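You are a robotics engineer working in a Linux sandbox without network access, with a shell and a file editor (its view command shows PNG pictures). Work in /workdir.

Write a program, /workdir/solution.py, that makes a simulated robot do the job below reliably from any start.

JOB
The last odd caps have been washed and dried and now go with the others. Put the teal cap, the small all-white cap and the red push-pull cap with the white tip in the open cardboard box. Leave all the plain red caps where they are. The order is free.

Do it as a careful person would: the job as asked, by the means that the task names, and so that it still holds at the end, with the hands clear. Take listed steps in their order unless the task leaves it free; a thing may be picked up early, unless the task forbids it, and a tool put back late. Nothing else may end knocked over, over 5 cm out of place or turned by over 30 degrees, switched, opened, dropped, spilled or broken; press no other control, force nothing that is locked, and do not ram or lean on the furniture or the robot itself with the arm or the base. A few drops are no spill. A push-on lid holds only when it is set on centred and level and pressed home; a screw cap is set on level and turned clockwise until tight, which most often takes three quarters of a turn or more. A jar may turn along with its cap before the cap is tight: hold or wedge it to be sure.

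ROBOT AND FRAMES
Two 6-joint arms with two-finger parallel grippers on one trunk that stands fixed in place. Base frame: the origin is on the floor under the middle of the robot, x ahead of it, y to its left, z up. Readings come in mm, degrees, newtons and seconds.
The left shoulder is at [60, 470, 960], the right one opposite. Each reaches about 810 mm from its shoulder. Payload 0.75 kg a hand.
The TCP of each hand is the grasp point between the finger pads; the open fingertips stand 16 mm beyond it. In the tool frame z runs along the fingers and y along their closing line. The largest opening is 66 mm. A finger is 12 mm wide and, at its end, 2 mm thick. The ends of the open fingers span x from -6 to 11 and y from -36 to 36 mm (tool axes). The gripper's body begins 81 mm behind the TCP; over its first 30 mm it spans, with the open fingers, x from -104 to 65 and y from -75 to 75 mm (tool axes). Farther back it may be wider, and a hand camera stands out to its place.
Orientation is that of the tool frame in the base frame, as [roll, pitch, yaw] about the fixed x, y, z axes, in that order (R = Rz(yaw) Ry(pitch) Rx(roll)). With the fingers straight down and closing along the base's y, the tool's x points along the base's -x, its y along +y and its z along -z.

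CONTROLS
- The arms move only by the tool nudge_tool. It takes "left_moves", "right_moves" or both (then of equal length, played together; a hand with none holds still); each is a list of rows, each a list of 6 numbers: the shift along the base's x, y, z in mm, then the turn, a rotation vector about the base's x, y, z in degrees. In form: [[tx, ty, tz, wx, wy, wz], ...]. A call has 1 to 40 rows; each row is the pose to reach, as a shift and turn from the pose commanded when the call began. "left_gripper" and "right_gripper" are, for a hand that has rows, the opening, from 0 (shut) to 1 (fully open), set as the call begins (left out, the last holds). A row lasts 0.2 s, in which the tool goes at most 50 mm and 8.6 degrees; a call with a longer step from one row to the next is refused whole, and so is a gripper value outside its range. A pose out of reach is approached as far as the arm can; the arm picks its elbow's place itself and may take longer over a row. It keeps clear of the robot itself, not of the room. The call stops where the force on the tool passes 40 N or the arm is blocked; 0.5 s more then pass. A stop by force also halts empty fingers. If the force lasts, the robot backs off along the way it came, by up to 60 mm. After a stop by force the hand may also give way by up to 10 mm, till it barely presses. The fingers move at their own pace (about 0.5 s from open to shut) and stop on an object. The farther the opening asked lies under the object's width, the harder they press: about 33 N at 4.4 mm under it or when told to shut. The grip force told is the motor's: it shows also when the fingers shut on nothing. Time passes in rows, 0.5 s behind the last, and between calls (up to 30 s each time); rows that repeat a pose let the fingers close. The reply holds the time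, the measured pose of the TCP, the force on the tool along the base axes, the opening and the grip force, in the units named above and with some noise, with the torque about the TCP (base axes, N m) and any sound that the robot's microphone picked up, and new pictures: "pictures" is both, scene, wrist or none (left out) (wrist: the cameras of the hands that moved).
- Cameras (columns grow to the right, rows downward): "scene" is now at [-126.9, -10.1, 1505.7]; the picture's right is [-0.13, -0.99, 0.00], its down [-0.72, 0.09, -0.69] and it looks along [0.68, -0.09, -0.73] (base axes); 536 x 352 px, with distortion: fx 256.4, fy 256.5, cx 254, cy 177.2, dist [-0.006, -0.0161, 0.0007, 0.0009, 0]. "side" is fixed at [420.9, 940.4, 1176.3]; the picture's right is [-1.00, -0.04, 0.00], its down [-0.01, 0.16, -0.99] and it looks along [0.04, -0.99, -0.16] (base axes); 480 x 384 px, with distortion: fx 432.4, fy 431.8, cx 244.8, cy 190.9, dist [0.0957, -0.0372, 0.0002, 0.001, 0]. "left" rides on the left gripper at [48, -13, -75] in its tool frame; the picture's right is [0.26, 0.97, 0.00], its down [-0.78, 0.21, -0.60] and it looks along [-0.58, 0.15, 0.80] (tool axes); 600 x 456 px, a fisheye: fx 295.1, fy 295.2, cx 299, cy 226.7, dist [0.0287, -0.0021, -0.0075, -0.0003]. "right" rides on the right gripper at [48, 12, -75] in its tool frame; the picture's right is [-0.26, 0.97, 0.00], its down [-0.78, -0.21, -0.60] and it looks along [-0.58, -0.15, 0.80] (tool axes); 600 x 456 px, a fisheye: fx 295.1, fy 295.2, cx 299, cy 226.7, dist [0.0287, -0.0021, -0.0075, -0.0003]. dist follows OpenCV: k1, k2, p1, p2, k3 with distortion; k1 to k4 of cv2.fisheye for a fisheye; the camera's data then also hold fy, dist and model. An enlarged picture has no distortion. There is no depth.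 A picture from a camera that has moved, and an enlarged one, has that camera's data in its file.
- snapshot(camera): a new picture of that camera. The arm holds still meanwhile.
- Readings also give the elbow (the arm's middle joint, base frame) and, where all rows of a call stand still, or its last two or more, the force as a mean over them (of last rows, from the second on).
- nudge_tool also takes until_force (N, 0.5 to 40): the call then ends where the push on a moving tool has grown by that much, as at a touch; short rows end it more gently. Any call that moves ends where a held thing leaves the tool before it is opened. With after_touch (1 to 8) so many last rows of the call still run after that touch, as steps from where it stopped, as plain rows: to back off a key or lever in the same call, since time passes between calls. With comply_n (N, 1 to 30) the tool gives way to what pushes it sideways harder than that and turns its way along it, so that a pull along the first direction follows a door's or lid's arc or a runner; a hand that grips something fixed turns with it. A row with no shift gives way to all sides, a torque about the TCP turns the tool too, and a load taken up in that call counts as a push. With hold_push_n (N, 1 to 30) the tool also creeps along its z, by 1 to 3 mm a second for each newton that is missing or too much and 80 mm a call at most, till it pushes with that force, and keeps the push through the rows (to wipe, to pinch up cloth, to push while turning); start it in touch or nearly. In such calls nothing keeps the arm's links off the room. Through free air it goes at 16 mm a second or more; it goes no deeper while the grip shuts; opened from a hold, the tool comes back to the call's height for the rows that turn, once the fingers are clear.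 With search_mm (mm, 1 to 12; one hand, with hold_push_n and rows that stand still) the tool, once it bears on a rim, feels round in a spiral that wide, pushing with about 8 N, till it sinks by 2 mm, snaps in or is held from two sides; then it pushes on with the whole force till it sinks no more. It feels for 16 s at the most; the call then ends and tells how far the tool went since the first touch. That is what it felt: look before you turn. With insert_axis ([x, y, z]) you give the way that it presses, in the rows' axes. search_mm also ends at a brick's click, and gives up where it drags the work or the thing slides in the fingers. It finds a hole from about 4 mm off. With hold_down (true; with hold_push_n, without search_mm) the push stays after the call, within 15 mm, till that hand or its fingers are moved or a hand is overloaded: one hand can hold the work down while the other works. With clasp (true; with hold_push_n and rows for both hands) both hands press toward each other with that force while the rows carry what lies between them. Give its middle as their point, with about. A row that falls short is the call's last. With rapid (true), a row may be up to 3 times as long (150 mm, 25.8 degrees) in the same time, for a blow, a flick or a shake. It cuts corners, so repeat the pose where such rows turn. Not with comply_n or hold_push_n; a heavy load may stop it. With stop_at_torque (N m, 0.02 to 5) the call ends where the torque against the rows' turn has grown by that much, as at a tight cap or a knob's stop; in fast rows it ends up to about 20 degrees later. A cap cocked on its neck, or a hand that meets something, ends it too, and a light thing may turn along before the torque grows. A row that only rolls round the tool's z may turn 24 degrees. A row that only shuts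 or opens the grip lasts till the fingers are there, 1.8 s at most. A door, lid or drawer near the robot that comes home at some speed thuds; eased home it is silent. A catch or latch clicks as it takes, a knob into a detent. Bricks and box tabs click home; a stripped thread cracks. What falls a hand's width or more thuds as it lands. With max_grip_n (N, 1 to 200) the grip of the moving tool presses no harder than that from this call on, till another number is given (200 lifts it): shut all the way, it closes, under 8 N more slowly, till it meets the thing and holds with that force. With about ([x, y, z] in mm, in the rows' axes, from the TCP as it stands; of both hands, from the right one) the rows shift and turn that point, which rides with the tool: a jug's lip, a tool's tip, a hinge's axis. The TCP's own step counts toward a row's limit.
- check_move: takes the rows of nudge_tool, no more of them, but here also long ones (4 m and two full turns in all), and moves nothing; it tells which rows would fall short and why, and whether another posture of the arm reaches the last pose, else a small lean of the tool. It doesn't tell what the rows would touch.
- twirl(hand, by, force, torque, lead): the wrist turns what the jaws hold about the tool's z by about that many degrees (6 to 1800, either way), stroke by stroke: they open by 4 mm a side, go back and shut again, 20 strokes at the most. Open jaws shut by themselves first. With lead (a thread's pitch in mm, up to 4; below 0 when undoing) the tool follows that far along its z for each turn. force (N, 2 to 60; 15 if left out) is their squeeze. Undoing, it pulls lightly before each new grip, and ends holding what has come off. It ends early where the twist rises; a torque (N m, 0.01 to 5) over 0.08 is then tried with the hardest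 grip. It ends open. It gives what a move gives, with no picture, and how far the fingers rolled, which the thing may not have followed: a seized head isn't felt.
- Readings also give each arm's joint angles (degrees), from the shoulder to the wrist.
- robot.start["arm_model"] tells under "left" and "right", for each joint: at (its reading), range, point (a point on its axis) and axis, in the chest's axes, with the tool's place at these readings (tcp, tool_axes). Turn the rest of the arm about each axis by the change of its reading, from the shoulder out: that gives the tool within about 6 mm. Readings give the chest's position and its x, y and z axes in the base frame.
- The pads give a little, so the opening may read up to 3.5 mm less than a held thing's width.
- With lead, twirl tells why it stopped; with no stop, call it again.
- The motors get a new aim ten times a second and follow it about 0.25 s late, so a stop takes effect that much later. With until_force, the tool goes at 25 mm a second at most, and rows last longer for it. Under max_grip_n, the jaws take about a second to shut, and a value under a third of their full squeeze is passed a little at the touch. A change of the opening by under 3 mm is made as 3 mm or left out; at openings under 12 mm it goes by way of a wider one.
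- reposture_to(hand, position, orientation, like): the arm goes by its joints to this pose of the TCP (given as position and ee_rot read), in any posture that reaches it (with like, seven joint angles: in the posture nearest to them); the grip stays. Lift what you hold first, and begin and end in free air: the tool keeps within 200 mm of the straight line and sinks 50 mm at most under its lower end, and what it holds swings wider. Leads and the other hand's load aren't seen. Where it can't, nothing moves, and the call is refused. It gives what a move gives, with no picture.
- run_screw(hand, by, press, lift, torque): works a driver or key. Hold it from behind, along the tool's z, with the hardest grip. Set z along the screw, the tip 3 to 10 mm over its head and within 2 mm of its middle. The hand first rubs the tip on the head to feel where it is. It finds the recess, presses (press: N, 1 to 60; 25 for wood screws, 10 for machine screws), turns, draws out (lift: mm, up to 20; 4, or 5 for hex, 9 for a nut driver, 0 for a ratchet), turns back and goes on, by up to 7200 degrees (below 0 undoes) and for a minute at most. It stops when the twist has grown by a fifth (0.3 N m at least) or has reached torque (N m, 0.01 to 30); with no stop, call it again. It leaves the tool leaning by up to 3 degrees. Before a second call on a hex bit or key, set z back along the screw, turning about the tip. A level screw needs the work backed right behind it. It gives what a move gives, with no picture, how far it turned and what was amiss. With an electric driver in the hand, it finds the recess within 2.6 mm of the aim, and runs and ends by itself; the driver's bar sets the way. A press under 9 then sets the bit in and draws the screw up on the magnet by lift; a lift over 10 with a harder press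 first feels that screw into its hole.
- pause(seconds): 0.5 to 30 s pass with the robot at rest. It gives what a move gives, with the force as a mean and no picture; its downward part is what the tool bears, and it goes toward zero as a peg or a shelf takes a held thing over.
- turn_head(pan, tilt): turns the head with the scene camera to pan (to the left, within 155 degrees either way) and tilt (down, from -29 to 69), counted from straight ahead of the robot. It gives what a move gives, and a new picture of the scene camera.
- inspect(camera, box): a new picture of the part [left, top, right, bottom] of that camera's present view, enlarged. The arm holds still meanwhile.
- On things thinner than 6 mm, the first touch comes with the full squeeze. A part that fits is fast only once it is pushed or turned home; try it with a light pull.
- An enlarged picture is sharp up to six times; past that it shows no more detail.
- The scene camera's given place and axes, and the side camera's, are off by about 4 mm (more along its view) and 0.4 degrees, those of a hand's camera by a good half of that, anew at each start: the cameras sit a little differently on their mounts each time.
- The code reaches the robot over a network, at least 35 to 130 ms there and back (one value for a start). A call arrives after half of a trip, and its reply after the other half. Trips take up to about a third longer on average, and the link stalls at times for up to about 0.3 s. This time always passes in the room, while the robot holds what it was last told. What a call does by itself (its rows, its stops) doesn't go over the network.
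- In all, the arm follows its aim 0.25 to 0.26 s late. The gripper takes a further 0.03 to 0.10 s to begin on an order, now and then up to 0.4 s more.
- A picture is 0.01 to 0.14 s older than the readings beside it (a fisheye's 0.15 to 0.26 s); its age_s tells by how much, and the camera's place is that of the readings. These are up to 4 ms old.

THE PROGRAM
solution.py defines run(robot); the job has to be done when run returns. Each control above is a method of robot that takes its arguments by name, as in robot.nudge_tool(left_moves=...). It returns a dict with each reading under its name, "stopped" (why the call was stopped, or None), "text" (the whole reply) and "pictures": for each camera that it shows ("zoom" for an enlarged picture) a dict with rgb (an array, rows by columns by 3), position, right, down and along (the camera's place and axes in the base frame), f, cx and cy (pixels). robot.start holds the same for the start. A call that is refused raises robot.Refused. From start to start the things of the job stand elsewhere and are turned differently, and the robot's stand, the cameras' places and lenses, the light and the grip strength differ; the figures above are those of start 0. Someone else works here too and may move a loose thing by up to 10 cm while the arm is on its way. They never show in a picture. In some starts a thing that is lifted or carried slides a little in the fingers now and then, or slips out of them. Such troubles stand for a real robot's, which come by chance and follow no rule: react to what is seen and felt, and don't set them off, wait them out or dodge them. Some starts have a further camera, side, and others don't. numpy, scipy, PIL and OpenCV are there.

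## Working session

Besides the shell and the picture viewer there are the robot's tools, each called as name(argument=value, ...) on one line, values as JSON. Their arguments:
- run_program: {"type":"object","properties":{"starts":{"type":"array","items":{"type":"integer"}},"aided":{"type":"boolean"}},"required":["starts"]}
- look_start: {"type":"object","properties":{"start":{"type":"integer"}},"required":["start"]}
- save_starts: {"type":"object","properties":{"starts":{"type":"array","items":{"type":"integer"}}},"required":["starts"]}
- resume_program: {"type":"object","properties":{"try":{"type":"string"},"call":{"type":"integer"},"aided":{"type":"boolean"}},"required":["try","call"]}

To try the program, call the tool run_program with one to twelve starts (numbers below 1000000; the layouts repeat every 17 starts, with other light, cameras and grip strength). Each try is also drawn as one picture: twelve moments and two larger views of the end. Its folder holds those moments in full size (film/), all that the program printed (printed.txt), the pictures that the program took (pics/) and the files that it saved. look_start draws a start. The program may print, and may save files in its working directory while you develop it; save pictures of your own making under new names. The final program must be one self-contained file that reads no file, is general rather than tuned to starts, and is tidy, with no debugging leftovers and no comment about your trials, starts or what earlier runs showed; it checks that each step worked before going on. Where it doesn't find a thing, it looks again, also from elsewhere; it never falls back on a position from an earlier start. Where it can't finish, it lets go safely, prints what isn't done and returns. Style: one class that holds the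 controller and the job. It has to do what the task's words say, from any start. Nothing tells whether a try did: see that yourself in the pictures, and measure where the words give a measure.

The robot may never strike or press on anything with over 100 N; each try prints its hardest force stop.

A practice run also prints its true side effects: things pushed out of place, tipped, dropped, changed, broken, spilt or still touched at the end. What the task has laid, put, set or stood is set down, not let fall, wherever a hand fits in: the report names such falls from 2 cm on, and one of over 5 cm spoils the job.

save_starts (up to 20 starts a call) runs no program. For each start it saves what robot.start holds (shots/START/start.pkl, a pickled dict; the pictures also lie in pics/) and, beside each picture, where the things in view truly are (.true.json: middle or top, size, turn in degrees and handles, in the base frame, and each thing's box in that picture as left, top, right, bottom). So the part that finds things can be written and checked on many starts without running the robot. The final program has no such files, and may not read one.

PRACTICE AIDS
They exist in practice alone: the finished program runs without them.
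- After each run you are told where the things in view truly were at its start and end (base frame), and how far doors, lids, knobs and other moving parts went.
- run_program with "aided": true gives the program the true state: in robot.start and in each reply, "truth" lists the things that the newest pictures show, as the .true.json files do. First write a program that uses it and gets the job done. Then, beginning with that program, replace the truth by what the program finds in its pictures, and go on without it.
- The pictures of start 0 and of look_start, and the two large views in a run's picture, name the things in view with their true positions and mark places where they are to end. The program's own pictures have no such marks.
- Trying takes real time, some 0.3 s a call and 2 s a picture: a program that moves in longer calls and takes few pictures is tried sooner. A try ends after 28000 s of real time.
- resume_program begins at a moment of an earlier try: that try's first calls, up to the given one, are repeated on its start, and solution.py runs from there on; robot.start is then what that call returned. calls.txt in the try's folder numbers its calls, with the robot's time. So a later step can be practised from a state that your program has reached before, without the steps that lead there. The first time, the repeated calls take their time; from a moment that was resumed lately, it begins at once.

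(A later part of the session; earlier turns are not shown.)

```bash
cd /workdir && ls -la . dev sol && cat sol/main.py
```

```text
.:
total 60
drwxr-xr-x  8 agent agent  4096 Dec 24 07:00 .
drwxr-xr-x 22 root  root   4096 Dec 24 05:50 ..
drwxr-xr-x  2 agent agent  4096 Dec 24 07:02 dev
drwxr-xr-x  2 agent agent  4096 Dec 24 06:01 pics
drwxr-xr-x 23 agent agent  4096 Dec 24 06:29 runs
drwxr-xr-x 19 agent agent  4096 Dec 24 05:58 shots
drwxr-xr-x  2 agent agent  4096 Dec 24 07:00 sol
-rw-r--r--  1 agent agent 20685 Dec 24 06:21 solution.py
drwxr-xr-x  3 agent agent  4096 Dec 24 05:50 start0
-rw-r--r--  1 agent agent   569 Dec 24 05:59 tools_list.py

dev:
total 132
drwxr-xr-x 2 agent agent  4096 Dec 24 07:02 .
drwxr-xr-x 8 agent agent  4096 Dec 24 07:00 ..
-rw-r--r-- 1 agent agent  4509 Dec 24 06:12 base.py
-rw-r--r-- 1 agent agent 15009 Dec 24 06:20 core.py
-rw-r--r-- 1 agent agent   440 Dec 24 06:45 data.py
-rw-r--r-- 1 agent agent   923 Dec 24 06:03 e1.py
-rw-r--r-- 1 agent agent   635 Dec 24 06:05 e2.py
-rw-r--r-- 1 agent agent  1548 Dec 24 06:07 e3.py
-rw-r--r-- 1 agent agent  1344 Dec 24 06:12 e4.py
-rw-r--r-- 1 agent agent  5676 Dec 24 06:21 e5.py
-rw-r--r-- 1 agent agent   602 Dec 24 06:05 mont.py
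-rw-r--r-- 1 agent agent  1063 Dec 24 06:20 plantest.py
-rw-r--r-- 1 agent agent   344 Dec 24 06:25 show.py
-rw-r--r-- 1 agent agent   657 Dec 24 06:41 t1.py
-rw-r--r-- 1 agent agent   473 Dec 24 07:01 t10.py
-rw-r--r-- 1 agent agent  2119 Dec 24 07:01 t11.py
-rw-r--r-- 1 agent agent   871 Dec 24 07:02 t12.py
-rw-r--r-- 1 agent agent   913 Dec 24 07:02 t13.py
-rw-r--r-- 1 agent agent   347 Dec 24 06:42 t2.py
-rw-r--r-- 1 agent agent   410 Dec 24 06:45 t3.py
-rw-r--r-- 1 agent agent  1639 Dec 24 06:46 t4.py
-rw-r--r-- 1 agent agent  1284 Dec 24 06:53 t5.py
-rw-r--r-- 1 agent agent  1044 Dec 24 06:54 t6.py
-rw-r--r-- 1 agent agent  1746 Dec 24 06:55 t7.py
-rw-r--r-- 1 agent agent  1787 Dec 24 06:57 t8.py
-rw-r--r-- 1 agent agent  1711 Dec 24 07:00 t9.py
-rw-r--r-- 1 agent agent  4901 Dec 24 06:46 vision.py

sol:
total 24
drwxr-xr-x 2 agent agent  4096 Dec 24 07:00 .
drwxr-xr-x 8 agent agent  4096 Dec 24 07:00 ..
-rw-r--r-- 1 agent agent 13119 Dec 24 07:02 main.py
"""Put the teal cap, the all-white cap and the push-pull cap into the open cardboard box.

The box and the caps are found by fitting their edges to enlarged pictures. A cap is approached along the
fingers while the hand camera measures it against the fingertips. The hand is wider than the mouth of the box,
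so it lets go as low as it fits, over a free part of the floor, and then looks in. Units are mm and degrees.
"""
from types import SimpleNamespace

import cv2
import numpy as np
from scipy.spatial.transform import Rotation

UP = np.array([0.0, 0.0, 1.0])
HANDS = {"left": 1, "right": -1}

# A cap is a solid of revolution: rows of (height, radius) from its open end.
WHITE, TEAL, PUSH_PULL, PLAIN = "all-white cap", "teal cap", "push-pull cap", "plain red cap"
WANTED = (WHITE, TEAL, PUSH_PULL)
PROFILES = {
    WHITE: np.array([[0, 12.0], [16.0, 11.7]]),
    TEAL: np.array([[0, 12.6], [18.3, 11.6], [19.4, 10.6]]),
    PLAIN: np.array([[0, 12.6], [18.3, 11.6], [19.4, 10.6]]),
    PUSH_PULL: np.array([[0, 13.8], [20.5, 13.8], [25.2, 8.3], [38.8, 9.0]]),
}
RESTING_AXES = np.array([UP] + [[np.cos(a), np.sin(a), 0] for a in np.radians(np.arange(0, 360, 20))])

# The box in its own frame, which stands on the table. Corners: near left, near right, far right, far left.
BOX_FOOT = np.array([[-97, 134, 0], [-112, -159, 0], [94, -160, 0], [107, 130, 0]], float)
BOX_RIM = np.array([[-80, 140, 288], [-90, -126, 290], [112, -139, 287], [125, 137, 287]], float)
BOX_OUTLINE = np.array([*BOX_FOOT[:2], *BOX_RIM[1:], [33, 166, 288], BOX_RIM[0], BOX_FOOT[0]])
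BOX_HEIGHT = 295.0

# The hand in the tool frame. A finger's y counts from its pad; balls are (x, y, z, radius).
FULL_OPENING = 66.0
PAD_X, TIP_Z, TIP_HALF_WIDTH = 3.0, 16.0, 5.0
FINGER_EDGE = np.array([[12.1, 9.7, -4], [7.9, 1.4, 16], [7.9, 0, 16], [-1.8, 0, 16], [-4.4, 0, -4]])
FINGER_BALLS = np.array([
    [2, 1, 12, 4], [4, 1, 12, 4], [-2, 2, 0, 5], [8, 2, 0, 5], [-6, 6, -15, 7], [12, 6, -15, 7],
    [-10, 11, -32, 10], [16, 11, -32, 10], [-12, 15, -50, 12], [21, 15, -50, 12], [2, 16, -66, 14]], float)
BODY_BALLS = np.array(
    [[x, y, -85, 17] for x in (-18, 18) for y in (-32, 0, 32)]
    + [[x, y, -85, 15] for x in (-10, 10) for y in (-63, 63)]
    + [[52, y, -77, 14] for y in (-12, 12)]
    + [[x, y, z, 21] for x, z in ((-68, -119), (-91, -107)) for y in (-8, 8)]
    + [[0, 0, -120, 32], [-5, 0, -160, 38], [0, 0, -200, 36]], float)

# The arm's joints: shoulder yaw, shoulder pitch, elbow, forearm roll, wrist pitch, wrist roll.
JOINT_LOW = np.array([-120, -70, 22, -130, 12, -168])
JOINT_HIGH = np.array([120, 78, 160, 130, 122, 168])
JOINT_LAG = np.array([0.1, 0.95, 0.3, 0.0, 0.1, 0.0])
FOREARM_TO_TOOL = np.array([[0.0, 0.0, 1.0], [0.0, 1.0, 0.0], [-1.0, 0.0, 0.0]])
TRUNK_CORNER = np.array([180.0, 835.0])

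FAINT_EDGE = 0.01


class CapPacker:
    def __init__(self, robot=None):
        self.random = np.random.default_rng(0)
        self.box = None

    # Pictures

    @staticmethod
    def view_of(picture):
        return SimpleNamespace(
            rgb=picture["rgb"].astype(np.float32), eye=np.array(picture["position"], float), focal=picture["f"],
            axes=np.array([picture["right"], picture["down"], picture["along"]], float),
            centre=np.array([picture["cx"], picture["cy"]]), fields={})

    @staticmethod
    def pixels(view, points):
        local = (points - view.eye) @ view.axes.T
        return local[..., :2] / np.maximum(local[..., 2:], 1.0) * view.focal + view.centre

    @staticmethod
    def sample(image, pixels):
        rows = pixels.reshape(len(pixels), -1, 2).astype(np.float32)
        values = [cv2.remap(image, rows[i:i + 30000], None, cv2.INTER_LINEAR) for i in range(0, len(rows), 30000)]
        return np.concatenate(values).reshape(pixels.shape[:-1] + image.shape[2:])

    @staticmethod
    def colour_mask(view, kind):
        red, green, blue = cv2.split(cv2.GaussianBlur(view.rgb, (0, 0), 1.5))
        most, least = np.max([red, green, blue], 0), np.min([red, green, blue], 0)
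        if kind == WHITE:
            mask = (least > 0.7 * most) & (most > 0.35 * np.percentile(most, 90))
        elif kind == TEAL:
            mask = red < 0.65 * np.minimum(green, blue) - 5
        else:
            mask = np.maximum(green, blue) < 0.55 * red - 5
        return mask.astype(np.float32)

    @staticmethod
    def edge_field(view, blur):
        blur = max(round(blur, 1), 0.8)
        if blur not in view.fields:
            shade = cv2.GaussianBlur(np.log(view.rgb + 25), (0, 0), blur)
            across, down = (cv2.Sobel(shade, -1, x, 1 - x, scale=blur / 8) for x in (1, 0))
            field = np.stack([(down ** 2 - across ** 2).mean(2), (-2 * across * down).mean(2)], -1)
            strength = np.sqrt((across ** 2 + down ** 2).mean(2))[..., None] + 1e-9
            view.fields[blur] = field / (strength * (strength + FAINT_EDGE))
        return view.fields[blur]

    def edge_match(self, view, blur, points, strokes):
        at = self.pixels(view, points)
        x, y = np.moveaxis(self.pixels(view, points + strokes / 100) - at, -1, 0)
        length = np.hypot(x, y) + 1e-9
        field = self.sample(self.edge_field(view, blur), at)
        return ((field[..., 0] * (x * x - y * y) + field[..., 1] * 2 * x * y) / length).sum(1) / length.sum(1)

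    @staticmethod
    def strokes_along(lines, step):
        points, strokes = [], []
        for line in lines:
            for start, end in zip(line, line[1:]):
                count = int(np.linalg.norm(end - start) / step) + 1
                points.append(np.linspace(start, end, 2 * count + 1)[1::2])
                strokes.append(np.tile((end - start) / count, (count, 1)))
        return np.vstack(points), np.vstack(strokes)

    def climb(self, score, start, spread, rounds=8, count=160):
        best, spread = np.array(start, float), np.diag(np.square(spread))
        for _ in range(rounds):
            trials = np.vstack([best, self.random.multivariate_normal(best, spread, count)])
            scores = score(trials)
            elite = trials[np.argsort(-scores)[:count // 10]]
            best, spread = elite[0], 0.15 * spread + (elite - elite[0]).T @ (elite - elite[0]) / len(elite)
        return best, scores.max()

    # The box in pictures

    @staticmethod
    def brownness(view):
        red, green, blue = cv2.split(view.rgb)
        return np.clip(np.minimum(red - blue, 2 * (green - blue)) / (red + 20), 0, 0.5)

    def border_match(self, view, image, blur, line, poses):
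        points, strokes = self.strokes_along([line], 25)
        turns = Rotation.from_euler("z", -poses[:, 3:], degrees=True).as_matrix()
        at = self.pixels(view, points @ turns + poses[:, None, :3])
        run = self.pixels(view, (points + strokes / 100) @ turns + poses[:, None, :3]) - at
        length = np.linalg.norm(run, axis=-1) + 1e-9
        aside = run[..., ::-1] * [1, -1] * (1.2 * blur / length[..., None])
        image = cv2.GaussianBlur(image, (0, 0), blur)
        return np.average(self.sample(image, at + aside) - self.sample(image, at - aside), 1, length)

    def fit_border(self, view, image, line, poses, rise):
        pose = poses[0]
        scale = view.focal / np.linalg.norm(pose[:3] - view.eye)
        pose = poses[self.border_match(view, image, 6 * scale, line, poses).argmax()]
        towards = (pose[:3] - view.eye) / (pose[2] - view.eye[2])
        moves = np.array([[1, 0, 0, 0], [0, 1, 0, 0], np.r_[rise * towards, 0], [0, 0, 0, 0.6]])
        for blur in (5, 2):
            step, score = self.climb(
                lambda steps: self.border_match(view, image, max(blur * scale, 1), line, pose + steps @ moves),
                np.zeros(4), np.full(4, blur), rounds=12)
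            pose = pose + step @ moves
        return pose, score

    def guess_box(self, view):
        brown = self.brownness(view)
        blob = cv2.GaussianBlur(brown, (0, 0), view.focal / 14) - cv2.GaussianBlur(brown, (0, 0), view.focal / 5)
        row, column = np.unravel_index(blob.argmax(), blob.shape)
        x, y, table, yaw = np.mgrid[-24:25:3, -24:25:3, 630:841:30, -30:31:10].reshape(4, -1)
        rays = np.c_[np.c_[column + x, row + y] - view.centre, np.full(len(x), view.focal)] @ view.axes
        middles = view.eye + rays * ((table + BOX_HEIGHT / 2 - view.eye[2]) / rays[:, 2])[:, None]
        return self.fit_border(view, brown, BOX_OUTLINE, np.c_[middles[:, :2], table, yaw], 3)

    # Caps in pictures

    @staticmethod
    def outline(profile, middles, axes, eye, count):
        heights, radii = profile[:, 0] - profile[-1, 0] / 2, profile[:, 1]
        along = ((eye - middles) * axes).sum(1, keepdims=True)
        front = eye - middles - along * axes
        distance = np.linalg.norm(front, axis=1, keepdims=True)
        frames = np.stack([front / distance, np.cross(axes, front / distance), axes], 1)
        normals = np.vstack([[0, -1], np.diff(profile, axis=0) * [1, -1], [0, 1]])
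        angles = (np.arange(count) + 0.5) * 2 * np.pi / count
        cos, sin = np.cos(angles), np.sin(angles)
        points, strokes = [], []
        for i, (height, radius) in enumerate(zip(heights, radii)):
            facing = [out * (distance * cos - radius) + up * (along - height) > 0 for out, up in normals[i:i + 2]]
            seen = facing[0] | facing[1] if np.linalg.det(normals[i:i + 2]) > 0 else facing[0] & facing[1]
            points.append(np.tile(np.c_[radius * cos, radius * sin, np.full(count, height)], (len(seen), 1, 1)))
            strokes.append(seen[..., None] * np.c_[-sin, cos, np.zeros(count)] * radius * 2 * np.pi / count)
        for i, (out, up) in enumerate(normals[1:-1]):
            cos = (out * radii[i] - up * (along - heights[i])) / (out * distance)
            seen = np.abs(cos) < 1
            steps = int(np.hypot(out, up) * count / 80) + 1
            for side in (-1, 1):
                outward = np.stack([cos, side * np.sqrt(seen * (1 - cos ** 2)), np.zeros_like(cos)], -1)
                stroke = np.repeat(out * UP - up * outward, steps, 1) / steps
                points.append(radii[i] * outward + heights[i] * UP + np.cumsum(stroke, 1) - stroke / 2)
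                strokes.append(seen[..., None] * stroke)
        return middles[:, None] + np.concatenate(points, 1) @ frames, np.concatenate(strokes, 1) @ frames

    def cap_match(self, view, kind, middles, axes, blur, count=16):
        profile = PROFILES[kind]
        axes = np.broadcast_to(axes, middles.shape)
        front = np.cross(axes, np.cross(view.eye - middles, axes))
        body = middles + axes * (profile[1, 0] - profile[-1, 0]) / 2 + 0.8 * profile[0, 1] * self.unit(front)
        if kind not in view.fields:
            view.fields[kind] = self.colour_mask(view, kind)
        fits = self.sample(view.fields[kind], self.pixels(view, body[:, None]))[:, 0] > 0.5
        scores = np.zeros(len(middles))
        if fits.any():
            scale = view.focal / np.linalg.norm(middles.mean(0) - view.eye)
            edges = self.outline(profile, middles[fits], axes[fits], view.eye, count)
            scores[fits] = self.edge_match(view, blur * scale, *edges)
        return scores

    @staticmethod
    def unit(vectors):
        return vectors / np.linalg.norm(vectors, axis=-1, keepdims=True)

    @staticmethod
    def rest_height(kind, axis):
        return PROFILES[kind][-1, 0] / 2 if abs(axis[2]) > 0.7 else PROFILES[kind][0, 1]

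    def cap_candidates(self, view, kind, spots, count):
        axes = RESTING_AXES[np.r_[0, 1:(19 if kind == PUSH_PULL else 10):2]]
        scores = np.max([self.cap_match(view, kind, spots + self.rest_height(kind, axis) * UP, axis, 1.4, 12)
                         for axis in axes], axis=0)
        for _ in range(count):
            best = scores.argmax()
            if scores[best] > 0.2:
                yield spots[best] + 12 * UP, scores[best]
            scores[np.linalg.norm(spots - spots[best], axis=1) < 20] = 0

    def fit_cap(self, view, kind, near, axes, reach, depth):
        ray = self.unit(near - view.eye)
        across = self.unit(np.cross(ray, UP))
        frame = np.array([across, np.cross(ray, across), ray])
        grid = np.mgrid[-reach:reach + 1:2, -reach:reach + 1:2, 0:1].reshape(3, -1).T @ frame + near
        scores = np.array([self.cap_match(view, kind, grid, axis, 1.2) for axis in axes])
        pose, spot = np.unravel_index(scores.argmax(), scores.shape)
        frame[2] = self.unit(grid[spot] - view.eye) * depth
        side = self.unit(np.cross(axes[pose], ray))
        leans = np.radians(5) * np.array([side, np.cross(axes[pose], side)])

        def place(steps):
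            return grid[spot] + steps[..., :3] @ frame, self.unit(axes[pose] + steps[..., 3:] @ leans)

        step = np.zeros(5)
        for blur in (0.9, 0.4):
            step, score = self.climb(
                lambda steps: self.cap_match(view, kind, *place(steps), blur, 36) - 0.015 * (steps[:, 2:] ** 2).sum(1),
                step, np.full(5, 1.2 * blur))
        middle, axis = place(step)
        return SimpleNamespace(kind=kind, middle=middle, axis=axis, score=score)
```

```bash
cd /workdir && cat dev/core.py
```

```text
from types import SimpleNamespace

import cv2
import numpy as np
from scipy.optimize import least_squares, minimize
from scipy.spatial.transform import Rotation

UP = np.array([0.0, 0.0, 1.0])
HANDS = {"left": 1, "right": -1}
WHITE, TEAL, PUSH_PULL, PLAIN = "all-white cap", "teal cap", "push-pull cap", "plain red cap"
WANTED = (WHITE, TEAL, PUSH_PULL)
SHAPES = {
    WHITE: [(0, 12), (16, 12)],
    TEAL: [(0, 13), (20, 13)],
    PLAIN: [(0, 13), (20, 13)],
    PUSH_PULL: [(0, 14), (20, 14), (25, 8), (38, 8)],
}
BOX_FOOT = np.array([[-99, 133, 0], [-113, -158, 0], [94, -160, 0], [107, 130, 0]], float)
BOX_RIM = np.array([[-75, 139, 288], [-91, -124, 290], [105, -135, 287], [117, 135, 287]], float)
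BOX_HEIGHT = 295
JOINT_LOW = np.array([-120, -70, 22, -130, 12, -168])
JOINT_HIGH = np.array([120, 78, 160, 130, 122, 168])
PLAY = np.array([0.1, 0.95, 0.3, 0.0, 0.1, 0.0])
FOREARM_TO_TOOL = np.array([[0.0, 0.0, 1.0], [0.0, 1.0, 0.0], [-1.0, 0.0, 0.0]])
FINGER_BALLS = np.array([
    [2, 1, 12, 4], [4, 1, 12, 4], [-2, 2, 0, 5], [8, 2, 0, 5], [-6, 6, -15, 7], [12, 6, -15, 7],
    [-10, 11, -32, 10], [16, 11, -32, 10], [-12, 15, -50, 12], [21, 15, -50, 12], [2, 16, -66, 14]], float)
BODY_BALLS = np.array(
    [[x, y, -85, 17] for x in (-18, 18) for y in (-32, 0, 32)]
    + [[x, y, -85, 15] for x in (-10, 10) for y in (-63, 63)]
    + [[52, y, -77, 14] for y in (-12, 12)]
    + [[x, y, z, 21] for x, z in ((-68, -119), (-91, -107)) for y in (-8, 8)]
    + [[0, 0, -120, 32], [-5, 0, -160, 38], [0, 0, -200, 36]], float)
PAD_X, TIP_Z, TIP_HALF = 3.0, 16.0, 5.0
FULL_OPENING = 66.0
TRUNK_CORNER = np.array([180.0, 835.0])


class CapPacker:
    def __init__(self, robot):
        self.robot = robot
        self.state = robot.start
        self.box = None
        self.caps = []
        self.taken = np.zeros((0, 2))
        self.arms = {}
        for hand in HANDS:
            model = robot.start["arm_model"][hand]
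            shoulder, elbow, wrist = (np.array(model["point"][i]) for i in (1, 3, 5))
            self.arms[hand] = SimpleNamespace(
                shoulder=shoulder + robot.start["chest position"], upper=np.linalg.norm(elbow - shoulder),
                fore=np.linalg.norm(wrist - elbow), tool=np.linalg.norm(model["tcp"] - wrist))
            self.arms[hand].aim = self.joints_now(hand)
            self.arms[hand].heading = np.zeros(6)

    # Kinematics

    @staticmethod
    def tool_axes(azimuth, tilt, roll=0.0):
        angles = np.stack(np.broadcast_arrays(azimuth, 180.0 - np.asarray(tilt), roll), -1)
        return Rotation.from_euler("ZYZ", angles, degrees=True).as_matrix()

    def joints(self, hand, points, axes):
        arm = self.arms[hand]
        points = np.reshape(points, (-1, 3))
        axes = np.broadcast_to(axes, (len(points), 3, 3))
        x, y, up = (points - arm.tool * axes[:, :, 2] - arm.shoulder).T
        out = np.hypot(x, y)
        span = np.hypot(out, up)
        cosine = (arm.upper ** 2 + span ** 2 - arm.fore ** 2) / (2 * arm.upper * span)
        upper = np.arctan2(up, out) + np.arccos(np.clip(cosine, -1, 1))
        fore = np.arctan2(up - arm.upper * np.sin(upper), out - arm.upper * np.cos(upper))
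        yaw = np.arctan2(y, x)
        forearm = Rotation.from_euler("ZY", np.c_[yaw, -fore])
        wrist = (forearm.inv() * Rotation.from_matrix(axes @ FOREARM_TO_TOOL.T)).as_euler("XYX")
        return np.degrees(np.c_[yaw, np.pi / 2 - upper, upper - fore, wrist])

    def poses(self, hand, joints):
        arm = self.arms[hand]
        angles = np.radians(np.reshape(joints, (-1, 6)))
        yaw, upper = angles[:, 0], np.pi / 2 - angles[:, 1]
        forearm = Rotation.from_euler("ZY", np.c_[yaw, angles[:, 2] - upper])
        elbows = arm.shoulder + Rotation.from_euler("ZY", np.c_[yaw, -upper]).apply([arm.upper, 0, 0])
        axes = (forearm * Rotation.from_euler("XYX", angles[:, 3:])).as_matrix() @ FOREARM_TO_TOOL
        return elbows + forearm.apply([arm.fore, 0, 0]) + arm.tool * axes[:, :, 2], axes, elbows

    def pose_now(self, hand):
        turn = Rotation.from_euler("xyz", self.state[hand + "_ee_rot"], degrees=True)
        return np.array(self.state[hand + "_position"], float), turn.as_matrix()

    def joints_now(self, hand):
        return self.joints(hand, *self.pose_now(hand))[0]

    # Motion

    def follow(self, hand, path, step=30.0, **options):
        arm = self.arms[hand]
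        path = np.vstack([self.joints_now(hand), path])
        sag = arm.aim - path[0] - arm.heading * PLAY
        path = self.resample(hand, path, step)
        aims, farthest = [], path[0].copy()
        for joints in path[1:]:
            moved = joints - farthest
            arm.heading = np.where(np.abs(moved) > 0.1, np.sign(moved), arm.heading)
            farthest = np.where(moved * arm.heading > 0, joints, farthest)
            aims.append(joints + sag + arm.heading * PLAY)
        rows = []
        for before, after in zip([arm.aim] + aims, aims):
            parts = int(self.lengths(hand, [before, after], 46.0)[0]) + 1
            rows += list(np.linspace(before, after, parts + 1)[1:])
        rows.append(rows[-1])
        for first in range(0, len(rows), 40):
            self.play(hand, rows[first:first + 40], **options)

    def lengths(self, hand, path, step):
        points, axes, _ = self.poses(hand, path)
        turns = Rotation.from_matrix(axes[1:] @ axes[:-1].transpose(0, 2, 1)).magnitude()
        shifts = np.linalg.norm(np.diff(points, axis=0), axis=1)
        return np.maximum(shifts / step, np.degrees(turns) / min(step / 4, 8.0))

    def resample(self, hand, path, step):
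        along = np.r_[0, np.cumsum(self.lengths(hand, path, step) + 1e-6)]
        count = int(along[-1] * 1.2) + 2
        speed = np.minimum(np.minimum(np.arange(1, count + 1), np.arange(count, 0, -1)), 3)
        marks = np.r_[0, np.cumsum(speed)] / speed.sum() * along[-1]
        return np.stack([np.interp(marks, along, column) for column in path.T], 1)

    def play(self, hand, aims, **options):
        arm = self.arms[hand]
        points, axes, _ = self.poses(hand, [arm.aim] + list(aims))
        turns = Rotation.from_matrix(axes[1:] @ axes[0].T).as_rotvec(degrees=True)
        rows = np.c_[points[1:] - points[0], turns].tolist()
        self.state = self.robot.nudge_tool(**{hand + "_moves": rows}, **options)
        arm.aim = aims[-1]
        if self.state["stopped"]:
            if "measured one" in self.state["stopped"]:
                arm.aim, arm.heading = self.joints_now(hand), np.zeros(6)
            raise RuntimeError(self.state["stopped"])

    def line(self, hand, start, end, axes):
        count = int(np.linalg.norm(end - start) / 15) + 2
        return self.joints(hand, np.linspace(start, end, count), axes)

    @staticmethod
    def sweep(start, end):
        return np.linspace(start, end, int(np.abs(end - start).max() / 2) + 2)

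    def slide(self, hand, point, axes, step=30.0, within=None):
        for _ in range(4):
            self.follow(hand, self.line(hand, self.pose_now(hand)[0], point, axes)[1:], step)
            if within is None or np.linalg.norm(self.pose_now(hand)[0] - point) < within:
                return

    def set_opening(self, hand, width):
        self.play(hand, [self.arms[hand].aim] * 4, **{hand + "_gripper": min(width / FULL_OPENING, 1.0)})

    def swing(self, hand, point, axes, step=30.0):
        self.follow(hand, self.sweep(self.joints_now(hand), self.joints(hand, point, axes)[0])[1:], step)

    def park(self, hand):
        point = self.arms[hand].shoulder + [240, 0, 210]
        if np.linalg.norm(self.pose_now(hand)[0] - point) > 50:
            self.swing(hand, point, self.tool_axes(0, 0))

    # Planning

    def box_to_base(self, points):
        return Rotation.from_euler("z", self.box[3], degrees=True).apply(points) + self.box[:3]

    def base_to_box(self, points):
        return (points - self.box[:3]) @ Rotation.from_euler("z", self.box[3], degrees=True).as_matrix()

    @staticmethod
    def outside_walls(points):
        distances = []
        for i in range(4):
            corners = np.array([BOX_FOOT[i - 1], BOX_FOOT[i], BOX_RIM[i], BOX_RIM[i - 1]])
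            normal = np.cross(corners[2] - corners[0], corners[3] - corners[1])
            distances.append((points - corners.mean(0)) @ normal / np.linalg.norm(normal))
        return np.max(distances, axis=0)

    def clearance(self, hand, joints, opening, others=()):
        points, axes, elbows = self.poses(hand, joints)
        finger = FINGER_BALLS + [0, opening / 2, 0, 0]
        balls = np.vstack([finger, finger * [1, -1, 1, 1], BODY_BALLS])
        centres = points[:, None] + balls[:, :3] @ axes.transpose(0, 2, 1)
        radii = balls[:, 3] + 0.08 * np.linalg.norm(balls[:, :3], axis=1)
        forearm = np.linspace(centres[:, -1], elbows, 8, axis=1)[:, 1:]
        centres, radii = np.concatenate([centres, forearm], 1), np.r_[radii, np.full(7, 45.0)]
        local = self.base_to_box(centres)
        wall = self.outside_walls(local)
        gaps = [np.hypot(np.maximum(np.maximum(wall - 3, -wall - 28), 0), np.maximum(local[..., 2] - BOX_HEIGHT, 0)),
                np.linalg.norm(np.maximum(centres[..., [0, 2]] - TRUNK_CORNER, 0), axis=-1),
                local[..., 2] + np.where(np.arange(len(radii)) < 2 * len(finger), 100, 0)]
        for cap in others:
            height, radius = SHAPES[cap.kind][-1][0], SHAPES[cap.kind][0][1]
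            offset = centres - cap.middle
            along = np.abs(offset @ cap.axis)
            across = np.linalg.norm(np.cross(offset, cap.axis), axis=-1)
            gaps.append(np.hypot(np.maximum(across - radius, 0), np.maximum(along - height / 2, 0)) + 5)
        reachable = np.all((joints > JOINT_LOW) & (joints < JOINT_HIGH), axis=1)
        return np.where(reachable, (np.min(gaps, axis=0) - radii).min(1), -np.inf)

    def travel_height(self):
        return self.box[2] + BOX_HEIGHT + 65

    @staticmethod
    def grasp_point(cap, axes, tip_height=4.0):
        (_, radius), (body, _) = SHAPES[cap.kind][:2]
        length = SHAPES[cap.kind][-1][0]
        if abs(cap.axis[2]) > 0.7:
            table = cap.middle[2] - length / 2
            spot = np.r_[cap.middle[:2], table + min(body - 4, 13)]
        else:
            table = cap.middle[2] - radius
            spot = cap.middle + cap.axis * (body - length) / 2
        across, along = axes[..., 0], axes[..., 2]
        height = table + tip_height - TIP_Z * along[..., 2] + TIP_HALF * np.abs(across[..., 2])
        return spot + ((height - spot[2]) / along[..., 2])[..., None] * along - PAD_X * across

    def plan_grasp(self, cap):
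        others = [other for other in self.caps if other is not cap]
        azimuth, tilt = (grid.ravel() for grid in np.meshgrid(np.arange(-120, 121, 10), np.arange(5, 51, 5)))
        axes = self.tool_axes(azimuth, tilt)
        grasp = self.grasp_point(cap, axes)
        hover = grasp - 80 * axes[:, :, 2]
        stations = [grasp - back * axes[:, :, 2] for back in (20, 40, 60)]
        for foot in (grasp, hover):
            stations += [foot + share * (self.travel_height() - foot[:, 2:]) * UP for share in (0, .1, .3, .5, .7, .85, 1)]
        opening = 2 * SHAPES[cap.kind][0][1] + 22
        best = None
        for hand in HANDS:
            release = self.plan_release(hand)
            if release is None:
                continue
            joints = np.array([self.joints(hand, points, axes) for points in stations])
            room = self.clearance(hand, joints.reshape(-1, 6), opening, others).reshape(len(stations), -1).min(0)
            skew = np.degrees(np.arcsin(np.abs(axes[:, :, 1] @ cap.axis))) * (abs(cap.axis[2]) < 0.7)
            merit = (np.minimum(room, 18) - 0.15 * np.abs(tilt - 25) - 0.03 * np.abs(joints[3, :, 3]) - 0.4 * skew
                     - 0.1 * np.maximum(55 - joints[:, :, 2].min(0), 0) + 0.1 * release.room
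                     - 0.15 * np.maximum(25 - joints[:, :, 4].min(0), 0) - 0.04 * (release.point[2] - self.box[2]))
            i = np.argmax(merit)
            if room[i] > 0 and (best is None or merit[i] > best.merit):
                best = SimpleNamespace(hand=hand, axes=axes[i], opening=opening, merit=merit[i], room=room[i],
                                       info=(int(azimuth[i]), int(tilt[i]), joints[3, i].round()))
        return best

    def plan_release(self, hand):
        for wanted_room in (50, 42, 34, 26, 0):
            spot = self.free_spot(hand, wanted_room)
            if spot is None:
                continue
            towards = spot - self.arms[hand].shoulder
            grids = np.meshgrid(np.arange(-30, 31, 15) + np.degrees(np.arctan2(towards[1], towards[0])),
                                np.arange(20, 76, 5), np.arange(-60, 101, 8) + self.box[2] + BOX_HEIGHT)
            azimuth, tilt, height = (grid.ravel() for grid in grids)
            axes = self.tool_axes(azimuth, tilt)
            points = np.c_[np.tile(spot[:2], (len(tilt), 1)), height] - axes @ [PAD_X, 0, 8]
            above = np.c_[points[:, :2], np.maximum(points[:, 2] + 10, self.travel_height())]
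            low, high = self.joints(hand, points, axes), self.joints(hand, above, axes)
            room = np.minimum(self.clearance(hand, low, 46), self.clearance(hand, high, 46))
            merit = np.where(room > 12, 0.5 * np.minimum(room, 30) - height - np.maximum(35 - high[:, 2], 0), -np.inf)
            i = np.argmax(merit)
            if room[i] > 12:
                return SimpleNamespace(point=points[i], above=above[i], axes=axes[i], spot=spot, room=wanted_room,
                                       info=(round(azimuth[i]), int(tilt[i]), round(room[i]), round(high[i, 2]), wanted_room))
        return None

    def plan_view(self, hand):
        middle = self.box_to_base(BOX_RIM.mean(0))
        towards = middle - self.arms[hand].shoulder
        bearing = np.arctan2(towards[1], towards[0])
        grids = np.meshgrid(np.arange(0, 121, 15), np.arange(40, 71, 5), np.arange(70, 131, 15))
        back, tilt, height = (grid.ravel() for grid in grids)
        axes = self.tool_axes(np.degrees(bearing), tilt, -160 * HANDS[hand])
        points = middle + np.c_[-back * np.cos(bearing), -back * np.sin(bearing), height]
        room = self.clearance(hand, self.joints(hand, points, axes), FULL_OPENING)
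        i = np.argmax(np.where(room > 25, -back - 1.5 * tilt - 0.2 * height, -np.inf))
        return (points[i], axes[i]) if room[i] > 25 else None

    def free_spot(self, hand, wanted_room):
        spots = np.mgrid[-120:121:5, -160:161:5, 200:201].reshape(3, -1).T
        spots = spots[self.outside_walls(spots) < -48]
        room = np.linalg.norm(spots[:, None, :2] - self.taken, axis=-1).min(1, initial=100)
        spots = self.box_to_base(spots[room >= wanted_room])
        if len(spots) == 0:
            return None
        return spots[np.argmin(np.linalg.norm(spots - self.arms[hand].shoulder, axis=1) + 0.8 * np.linalg.norm(spots[:, :2] - self.box[:2], axis=1))]
```

```bash
cd /workdir && cat dev/e5.py && cat dev/data.py dev/t9.py dev/t8.py dev/mont.py
```

```text
import pickle
np.set_printoptions(precision=1,suppress=True,linewidth=170)
def project(pic,P):
    P=np.atleast_2d(P).astype(float)
    M=np.array([pic['right'],pic['down'],pic['along']]); c=(P-pic['position'])@M.T
    if pic.get('model')=='fisheye':
        r=np.hypot(c[:,0],c[:,1]); th=np.arctan2(r,c[:,2]); k=pic['dist']
        td=th*(1+k[0]*th**2+k[1]*th**4+k[2]*th**6+k[3]*th**8)
        xy=c[:,:2]*(td/np.maximum(r,1e-9))[:,None]
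    else: xy=c[:,:2]/c[:,2:]
    return xy*[pic['f'],pic.get('fy',pic['f'])]+[pic['cx'],pic['cy']]
K={'brown bottle cap':WHITE,'washed bottle cap':TEAL,'push-pull cap':PUSH_PULL,'dried bottle cap':PLAIN}
class Dev(CapPacker):
    log=[]
    def rec(s,r,tag,**kw):
        pic=list(r['pictures'].values())[0]
        s.log.append(dict(tag=tag,pic=pic,truth=r['truth'],state={k:v for k,v in s.state.items() if k not in('pictures','truth','arm_model')},**kw)); return r
    def campic(s,cam):
        pic=dict(s.robot.start['pictures'][cam])
        if cam in HANDS:
            st=s.robot.start; R0=Rotation.from_euler('xyz',st[cam+'_ee_rot'],degrees=True).as_matrix(); p,R=s.pose_now(cam); D=R@R0.T
            pic['position']=p+D@(pic['position']-st[cam+'_position'])
            for a in('right','down','along'): pic[a]=D@pic[a]
        return pic
    def zoom(s,cam,P,rad,tag,**kw):
        pic=s.campic(cam); uv=project(pic,P)[0]; half=pic['f']*rad/np.linalg.norm(P-pic['position']); H,W=pic['rgb'].shape[:2]
        hv=half if cam in HANDS else half*.65
        box=np.clip([uv[0]-half,uv[1]-hv,uv[0]+half,uv[1]+hv],0,[W,H,W,H])
        return s.rec(s.robot.inspect(camera=cam,box=box.tolist()),tag,cam=cam,**kw)
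    def caps_of(s,truth):
        return [SimpleNamespace(kind=K[t['name']],middle=np.array(t['centre'],float),axis=UP,tilt=t['tilt']) for t in truth if t['name'] in K and t['centre'][2]<760 and 'size' in t and (s.box is None or s.outside_walls(s.base_to_box(np.array(t['centre'])))>0)]
    def survey(s,first=False):
        r=s.rec(s.robot.snapshot(camera='scene'),'scene')
        b=[t for t in r['truth'] if t['name']=='cardboard box'][0]
        s.box=np.r_[b['centre'][:2],720,(b['yaw']%360)-180]
        if first: s.zoom('scene',s.box[:3]+[0,0,150],300,'boxzoom')
        r=s.zoom('scene',s.box[:3]+[-170,-40,10],300,'strip')
        s.caps=s.caps_of(r['truth'])
        if first:
            for c in s.caps: s.zoom('scene',c.middle,150,'scenecap',kind=c.kind,at=c.middle)
    def inside(s,hand):
        p,R=s.plan_view(hand); s.swing(hand,p,R)
        print('view err',s.pose_now(hand)[0]-p,'F',np.linalg.norm(s.state[hand+'_ft_force']).round(1))
        s.rec(s.robot.snapshot(camera=hand),'inside',cam=hand,box=s.box)
        s.zoom(hand,s.box[:3],200,'insidez',box=s.box)
    def job(s):
        s.taken=np.mgrid[-75:90:10,-140:-3:8].reshape(2,-1).T
        for h in HANDS: s.park(h)
        s.survey(True)
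        for attempt in range(6):
            plans=[(s.plan_grasp(c),c) for c in s.caps if c.kind in WANTED]
            plans=[p for p in plans if p[0]]
            if not plans: break
            g,cap=max(plans,key=lambda p:p[0].merit); h=g.hand; R=g.axes
            print('PICK',cap.kind,cap.middle,h,g.info,round(g.room,1))
            hover=s.grasp_point(cap,R)-80*R[:,2]; top=np.r_[hover[:2],s.travel_height()]
            try:
                s.set_opening(h,g.opening); s.swing(h,top,R)
                s.rec(s.robot.snapshot(camera='scene'),'scene_top')
                ok=True
                for back in (80,35,0):
                    p=s.grasp_point(cap,R,6)-back*R[:,2]
                    s.slide(h,p,R,30 if back==80 else 12,within=2 if back==0 else None)
                    r=s.zoom(h,cap.middle,45 if back else 42,'wrist',kind=cap.kind,at=cap.middle,back=back)
                    print('  back',back,'err',s.pose_now(h)[0]-p,'F',np.linalg.norm(s.state[h+'_ft_force']).round(1),s.state[h+'_joint angles'])
                    now=[c for c in s.caps_of(r['truth']) if c.kind==cap.kind]
                    if not now or np.linalg.norm(now[0].middle-cap.middle)>5:
                        print('  MOVED',now and now[0].middle); ok=False; s.slide(h,hover,R); s.slide(h,top,R); break
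                if ok:
                    s.set_opening(h,0); gaps=[s.state[h+'_finger_gap']]
                    s.zoom(h,cap.middle,42,'held',kind=cap.kind,at=cap.middle)
                    p=s.pose_now(h)[0]; s.slide(h,np.r_[p[:2],s.travel_height()],R,25); gaps.append(s.state[h+'_finger_gap']); heard=[s.state.get('heard')]
                    rel=s.plan_release(h); s.swing(h,rel.above,rel.axes,25); gaps.append(s.state[h+'_finger_gap']); heard.append(s.state.get('heard'))
                    print('  above err',s.pose_now(h)[0]-rel.above,'F',np.linalg.norm(s.state[h+'_ft_force']).round(1),rel.info)
                    s.rec(s.robot.snapshot(camera='scene'),'scene_over')
                    s.slide(h,rel.point,rel.axes,12); gaps.append(s.state[h+'_finger_gap'])
                    print('  rel err',s.pose_now(h)[0]-rel.point,'F',np.linalg.norm(s.state[h+'_ft_force']).round(1),'spot',rel.spot)
                    s.set_opening(h,46); heard.append(s.state.get('heard')); print('  gaps',gaps,heard)
                    s.taken=np.vstack([s.taken,s.base_to_box(rel.spot)[:2]+[[0,0]]])
                    s.slide(h,rel.above,rel.axes); s.set_opening(h,66)
                    s.inside(h)
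            except RuntimeError as e:
                print('  STOP',e)
                p,R=s.pose_now(h); s.slide(h,np.r_[p[:2],max(p[2],s.travel_height())],R)
            s.park(h); s.survey()
def run(robot):
    d=Dev(robot)
    try: d.job()
    finally: pickle.dump(d.log,open('log.pkl','wb'))
import pickle,glob,numpy as np
K={'brown bottle cap':"all-white cap",'washed bottle cap':"teal cap",'push-pull cap':"push-pull cap",'dried bottle cap':"plain red cap"}
def entries(tags,runs=None):
    for r in sorted(runs or glob.glob('/workdir/runs/00[78]_*')):
        for i,e in enumerate(pickle.load(open(r+'/log.pkl','rb'))):
            if e['tag'] in tags:
                e['run']=r.split('/')[-1]; e['i']=i
                yield e
import sys,time,os,json; sys.path.insert(0,'/workdir/dev'); sys.path.insert(0,'/workdir/sol')
from data import *; from mont import mont; from main import *
np.set_printoptions(precision=1,suppress=True,linewidth=170)
v=CapPacker()
def draw(view,img,points,strokes,col=(0,255,0),k=1):
    for p,s in zip(points,strokes):
        if np.abs(s).sum()>0:
            a,b=(v.pixels(view,np.array([p-s*.3,p+s*.3]))+.5)*k-.5
            cv2.line(img,tuple(np.round(a*16).astype(int)),tuple(np.round(b*16).astype(int)),col,1,cv2.LINE_AA,4)
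def tbox(truth):
    b=[t for t in truth if t['name']=='cardboard box'][0]; return np.r_[b['centre'][:2],720,b['yaw']%360-180]
if __name__=='__main__':
  for s in range(17):
    d=pickle.load(open(f'/workdir/shots/{s}/start.pkl','rb')); T=tbox(json.load(open(f'/workdir/shots/{s}/pics/000_scene.true.json'))['things'])
    view=v.view_of(d['pictures']['scene']); t=time.time(); g=v.guess_box(view); p,sc=v.fit_box(view,g,3); print(s,g-T,p-T,round(sc,2),round(time.time()-t,1))
  ims=[];E=[]
  for e in entries(['scene','boxzoom']):
    view=v.view_of(e['pic']); T=tbox(e['truth'])
    if e['tag']=='scene':
        if e['i']==0: g,_=v.fit_box(view,v.guess_box(view),3)
        continue
    p,sc=v.fit_box(view,g,2); p2,sc2=v.fit_box(view,g,2); print(e['run'],g-T,p-T,round(sc,2),p2-p); E.append(p-T)
    face = np.array([BOX_RIM[0], BOX_FOOT[0], BOX_FOOT[1], BOX_RIM[1]]); P,S=v.strokes_along([face, BOX_RIM[[0, 1, 2, 3, 0]]], 15); R=Rotation.from_euler('z',p[3],degrees=True)
    img=cv2.resize(e['pic']['rgb'],None,fx=2,fy=2); draw(view,img,R.apply(P)+p[:3],R.apply(S),k=2); ims.append(img[:,100:900])
  print(np.mean(E,0),np.std(E,0))
  mont(ims[:4],'/workdir/pics/a.png',2,1)
import sys,time,os; sys.path.insert(0,'/workdir/dev')
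from t4 import *
from scipy.spatial.transform import Rotation
def toolview(e):
    view=v.view_of(e['pic']); h=e['cam']
    R=Rotation.from_euler('xyz',e['state'][h+'_ee_rot'],degrees=True).as_matrix(); t=np.array(e['state'][h+'_position'])
    view.eye=(view.eye-t)@R; view.axes=view.axes@R; view.gap=e['state'][h+'_finger_gap']; return view
def model(x,gap):
    line=np.array([[x[0],x[1],-4],[x[2],x[3],16],[x[2],0,16],[x[4],0,16],[x[5],0,-4]])+[0,gap/2,0]
    P=[];S=[]
    for side in(1,-1):
        L=line*[1,side,1]
        for a,b,n in zip(L,L[1:],(10,2,8,10)):
            P.append(a+(b-a)*((np.arange(n)+.5)/n)[:,None]); S.append(np.tile((b-a)/n,(n,1)))
    return np.vstack(P),np.vstack(S)
X=np.array([12,7,8,2,-2,-6.])
if __name__=='__main__':
  es=[e for e in entries(['wrist']) if e['back']==0]
  views=[toolview(e) for e in es]; sh=np.zeros((len(es),3))
  for it in range(4):
    for i,w in enumerate(views):
        P,S=model(X,w.gap)
        for blur in (5,2) if it==0 else (2,):
            sh[i],sc=v.climb(lambda q:v.edge_match(w,blur,P+q[:,None],S[None]),sh[i],np.ones(3)*blur*.4)
    if it<3:
        sh-=sh.mean(0)*[1,1,0]
        def f(Q):
            out=0
            for w,s in zip(views[::2],sh[::2]):
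                M=[model(q,w.gap) for q in Q]; out=out+v.edge_match(w,4-it,np.array([m[0] for m in M])+s,np.array([m[1] for m in M]))
            return out/len(views[::2])
        X,sc=v.climb(f,X,np.ones(6)*.8,6,60); print(X,sc,sh.mean(0))
  ims=[]
  for e,w,s in zip(es,views,sh):
    print(e['run'],e['cam'],w.eye,s,w.gap)
    img=e['pic']['rgb'].copy(); P,S=model(X,w.gap); draw(v,w,img,P+s,S,(255,255,0)); ims.append(img)
  print(sh.mean(0),sh.std(0))
  mont(ims[:12],'/workdir/pics/a.png',4,.75)
import sys
from PIL import Image
def mont(ims,out,cols=3,scale=1):
    ims=[Image.open(i) if isinstance(i,str) else (i if isinstance(i,Image.Image) else Image.fromarray(i)) for i in ims]
    if scale!=1: ims=[i.resize((int(i.width*scale),int(i.height*scale)),Image.LANCZOS) for i in ims]
    w=max(i.width for i in ims);h=max(i.height for i in ims)
    W=Image.new('RGB',(w*min(cols,len(ims)),h*((len(ims)+cols-1)//cols)))
    for k,i in enumerate(ims): W.paste(i,((k%cols)*w,(k//cols)*h))
    W.save(out)
if __name__=='__main__':
    mont(sys.argv[4:],sys.argv[1],int(sys.argv[2]),float(sys.argv[3]))
```

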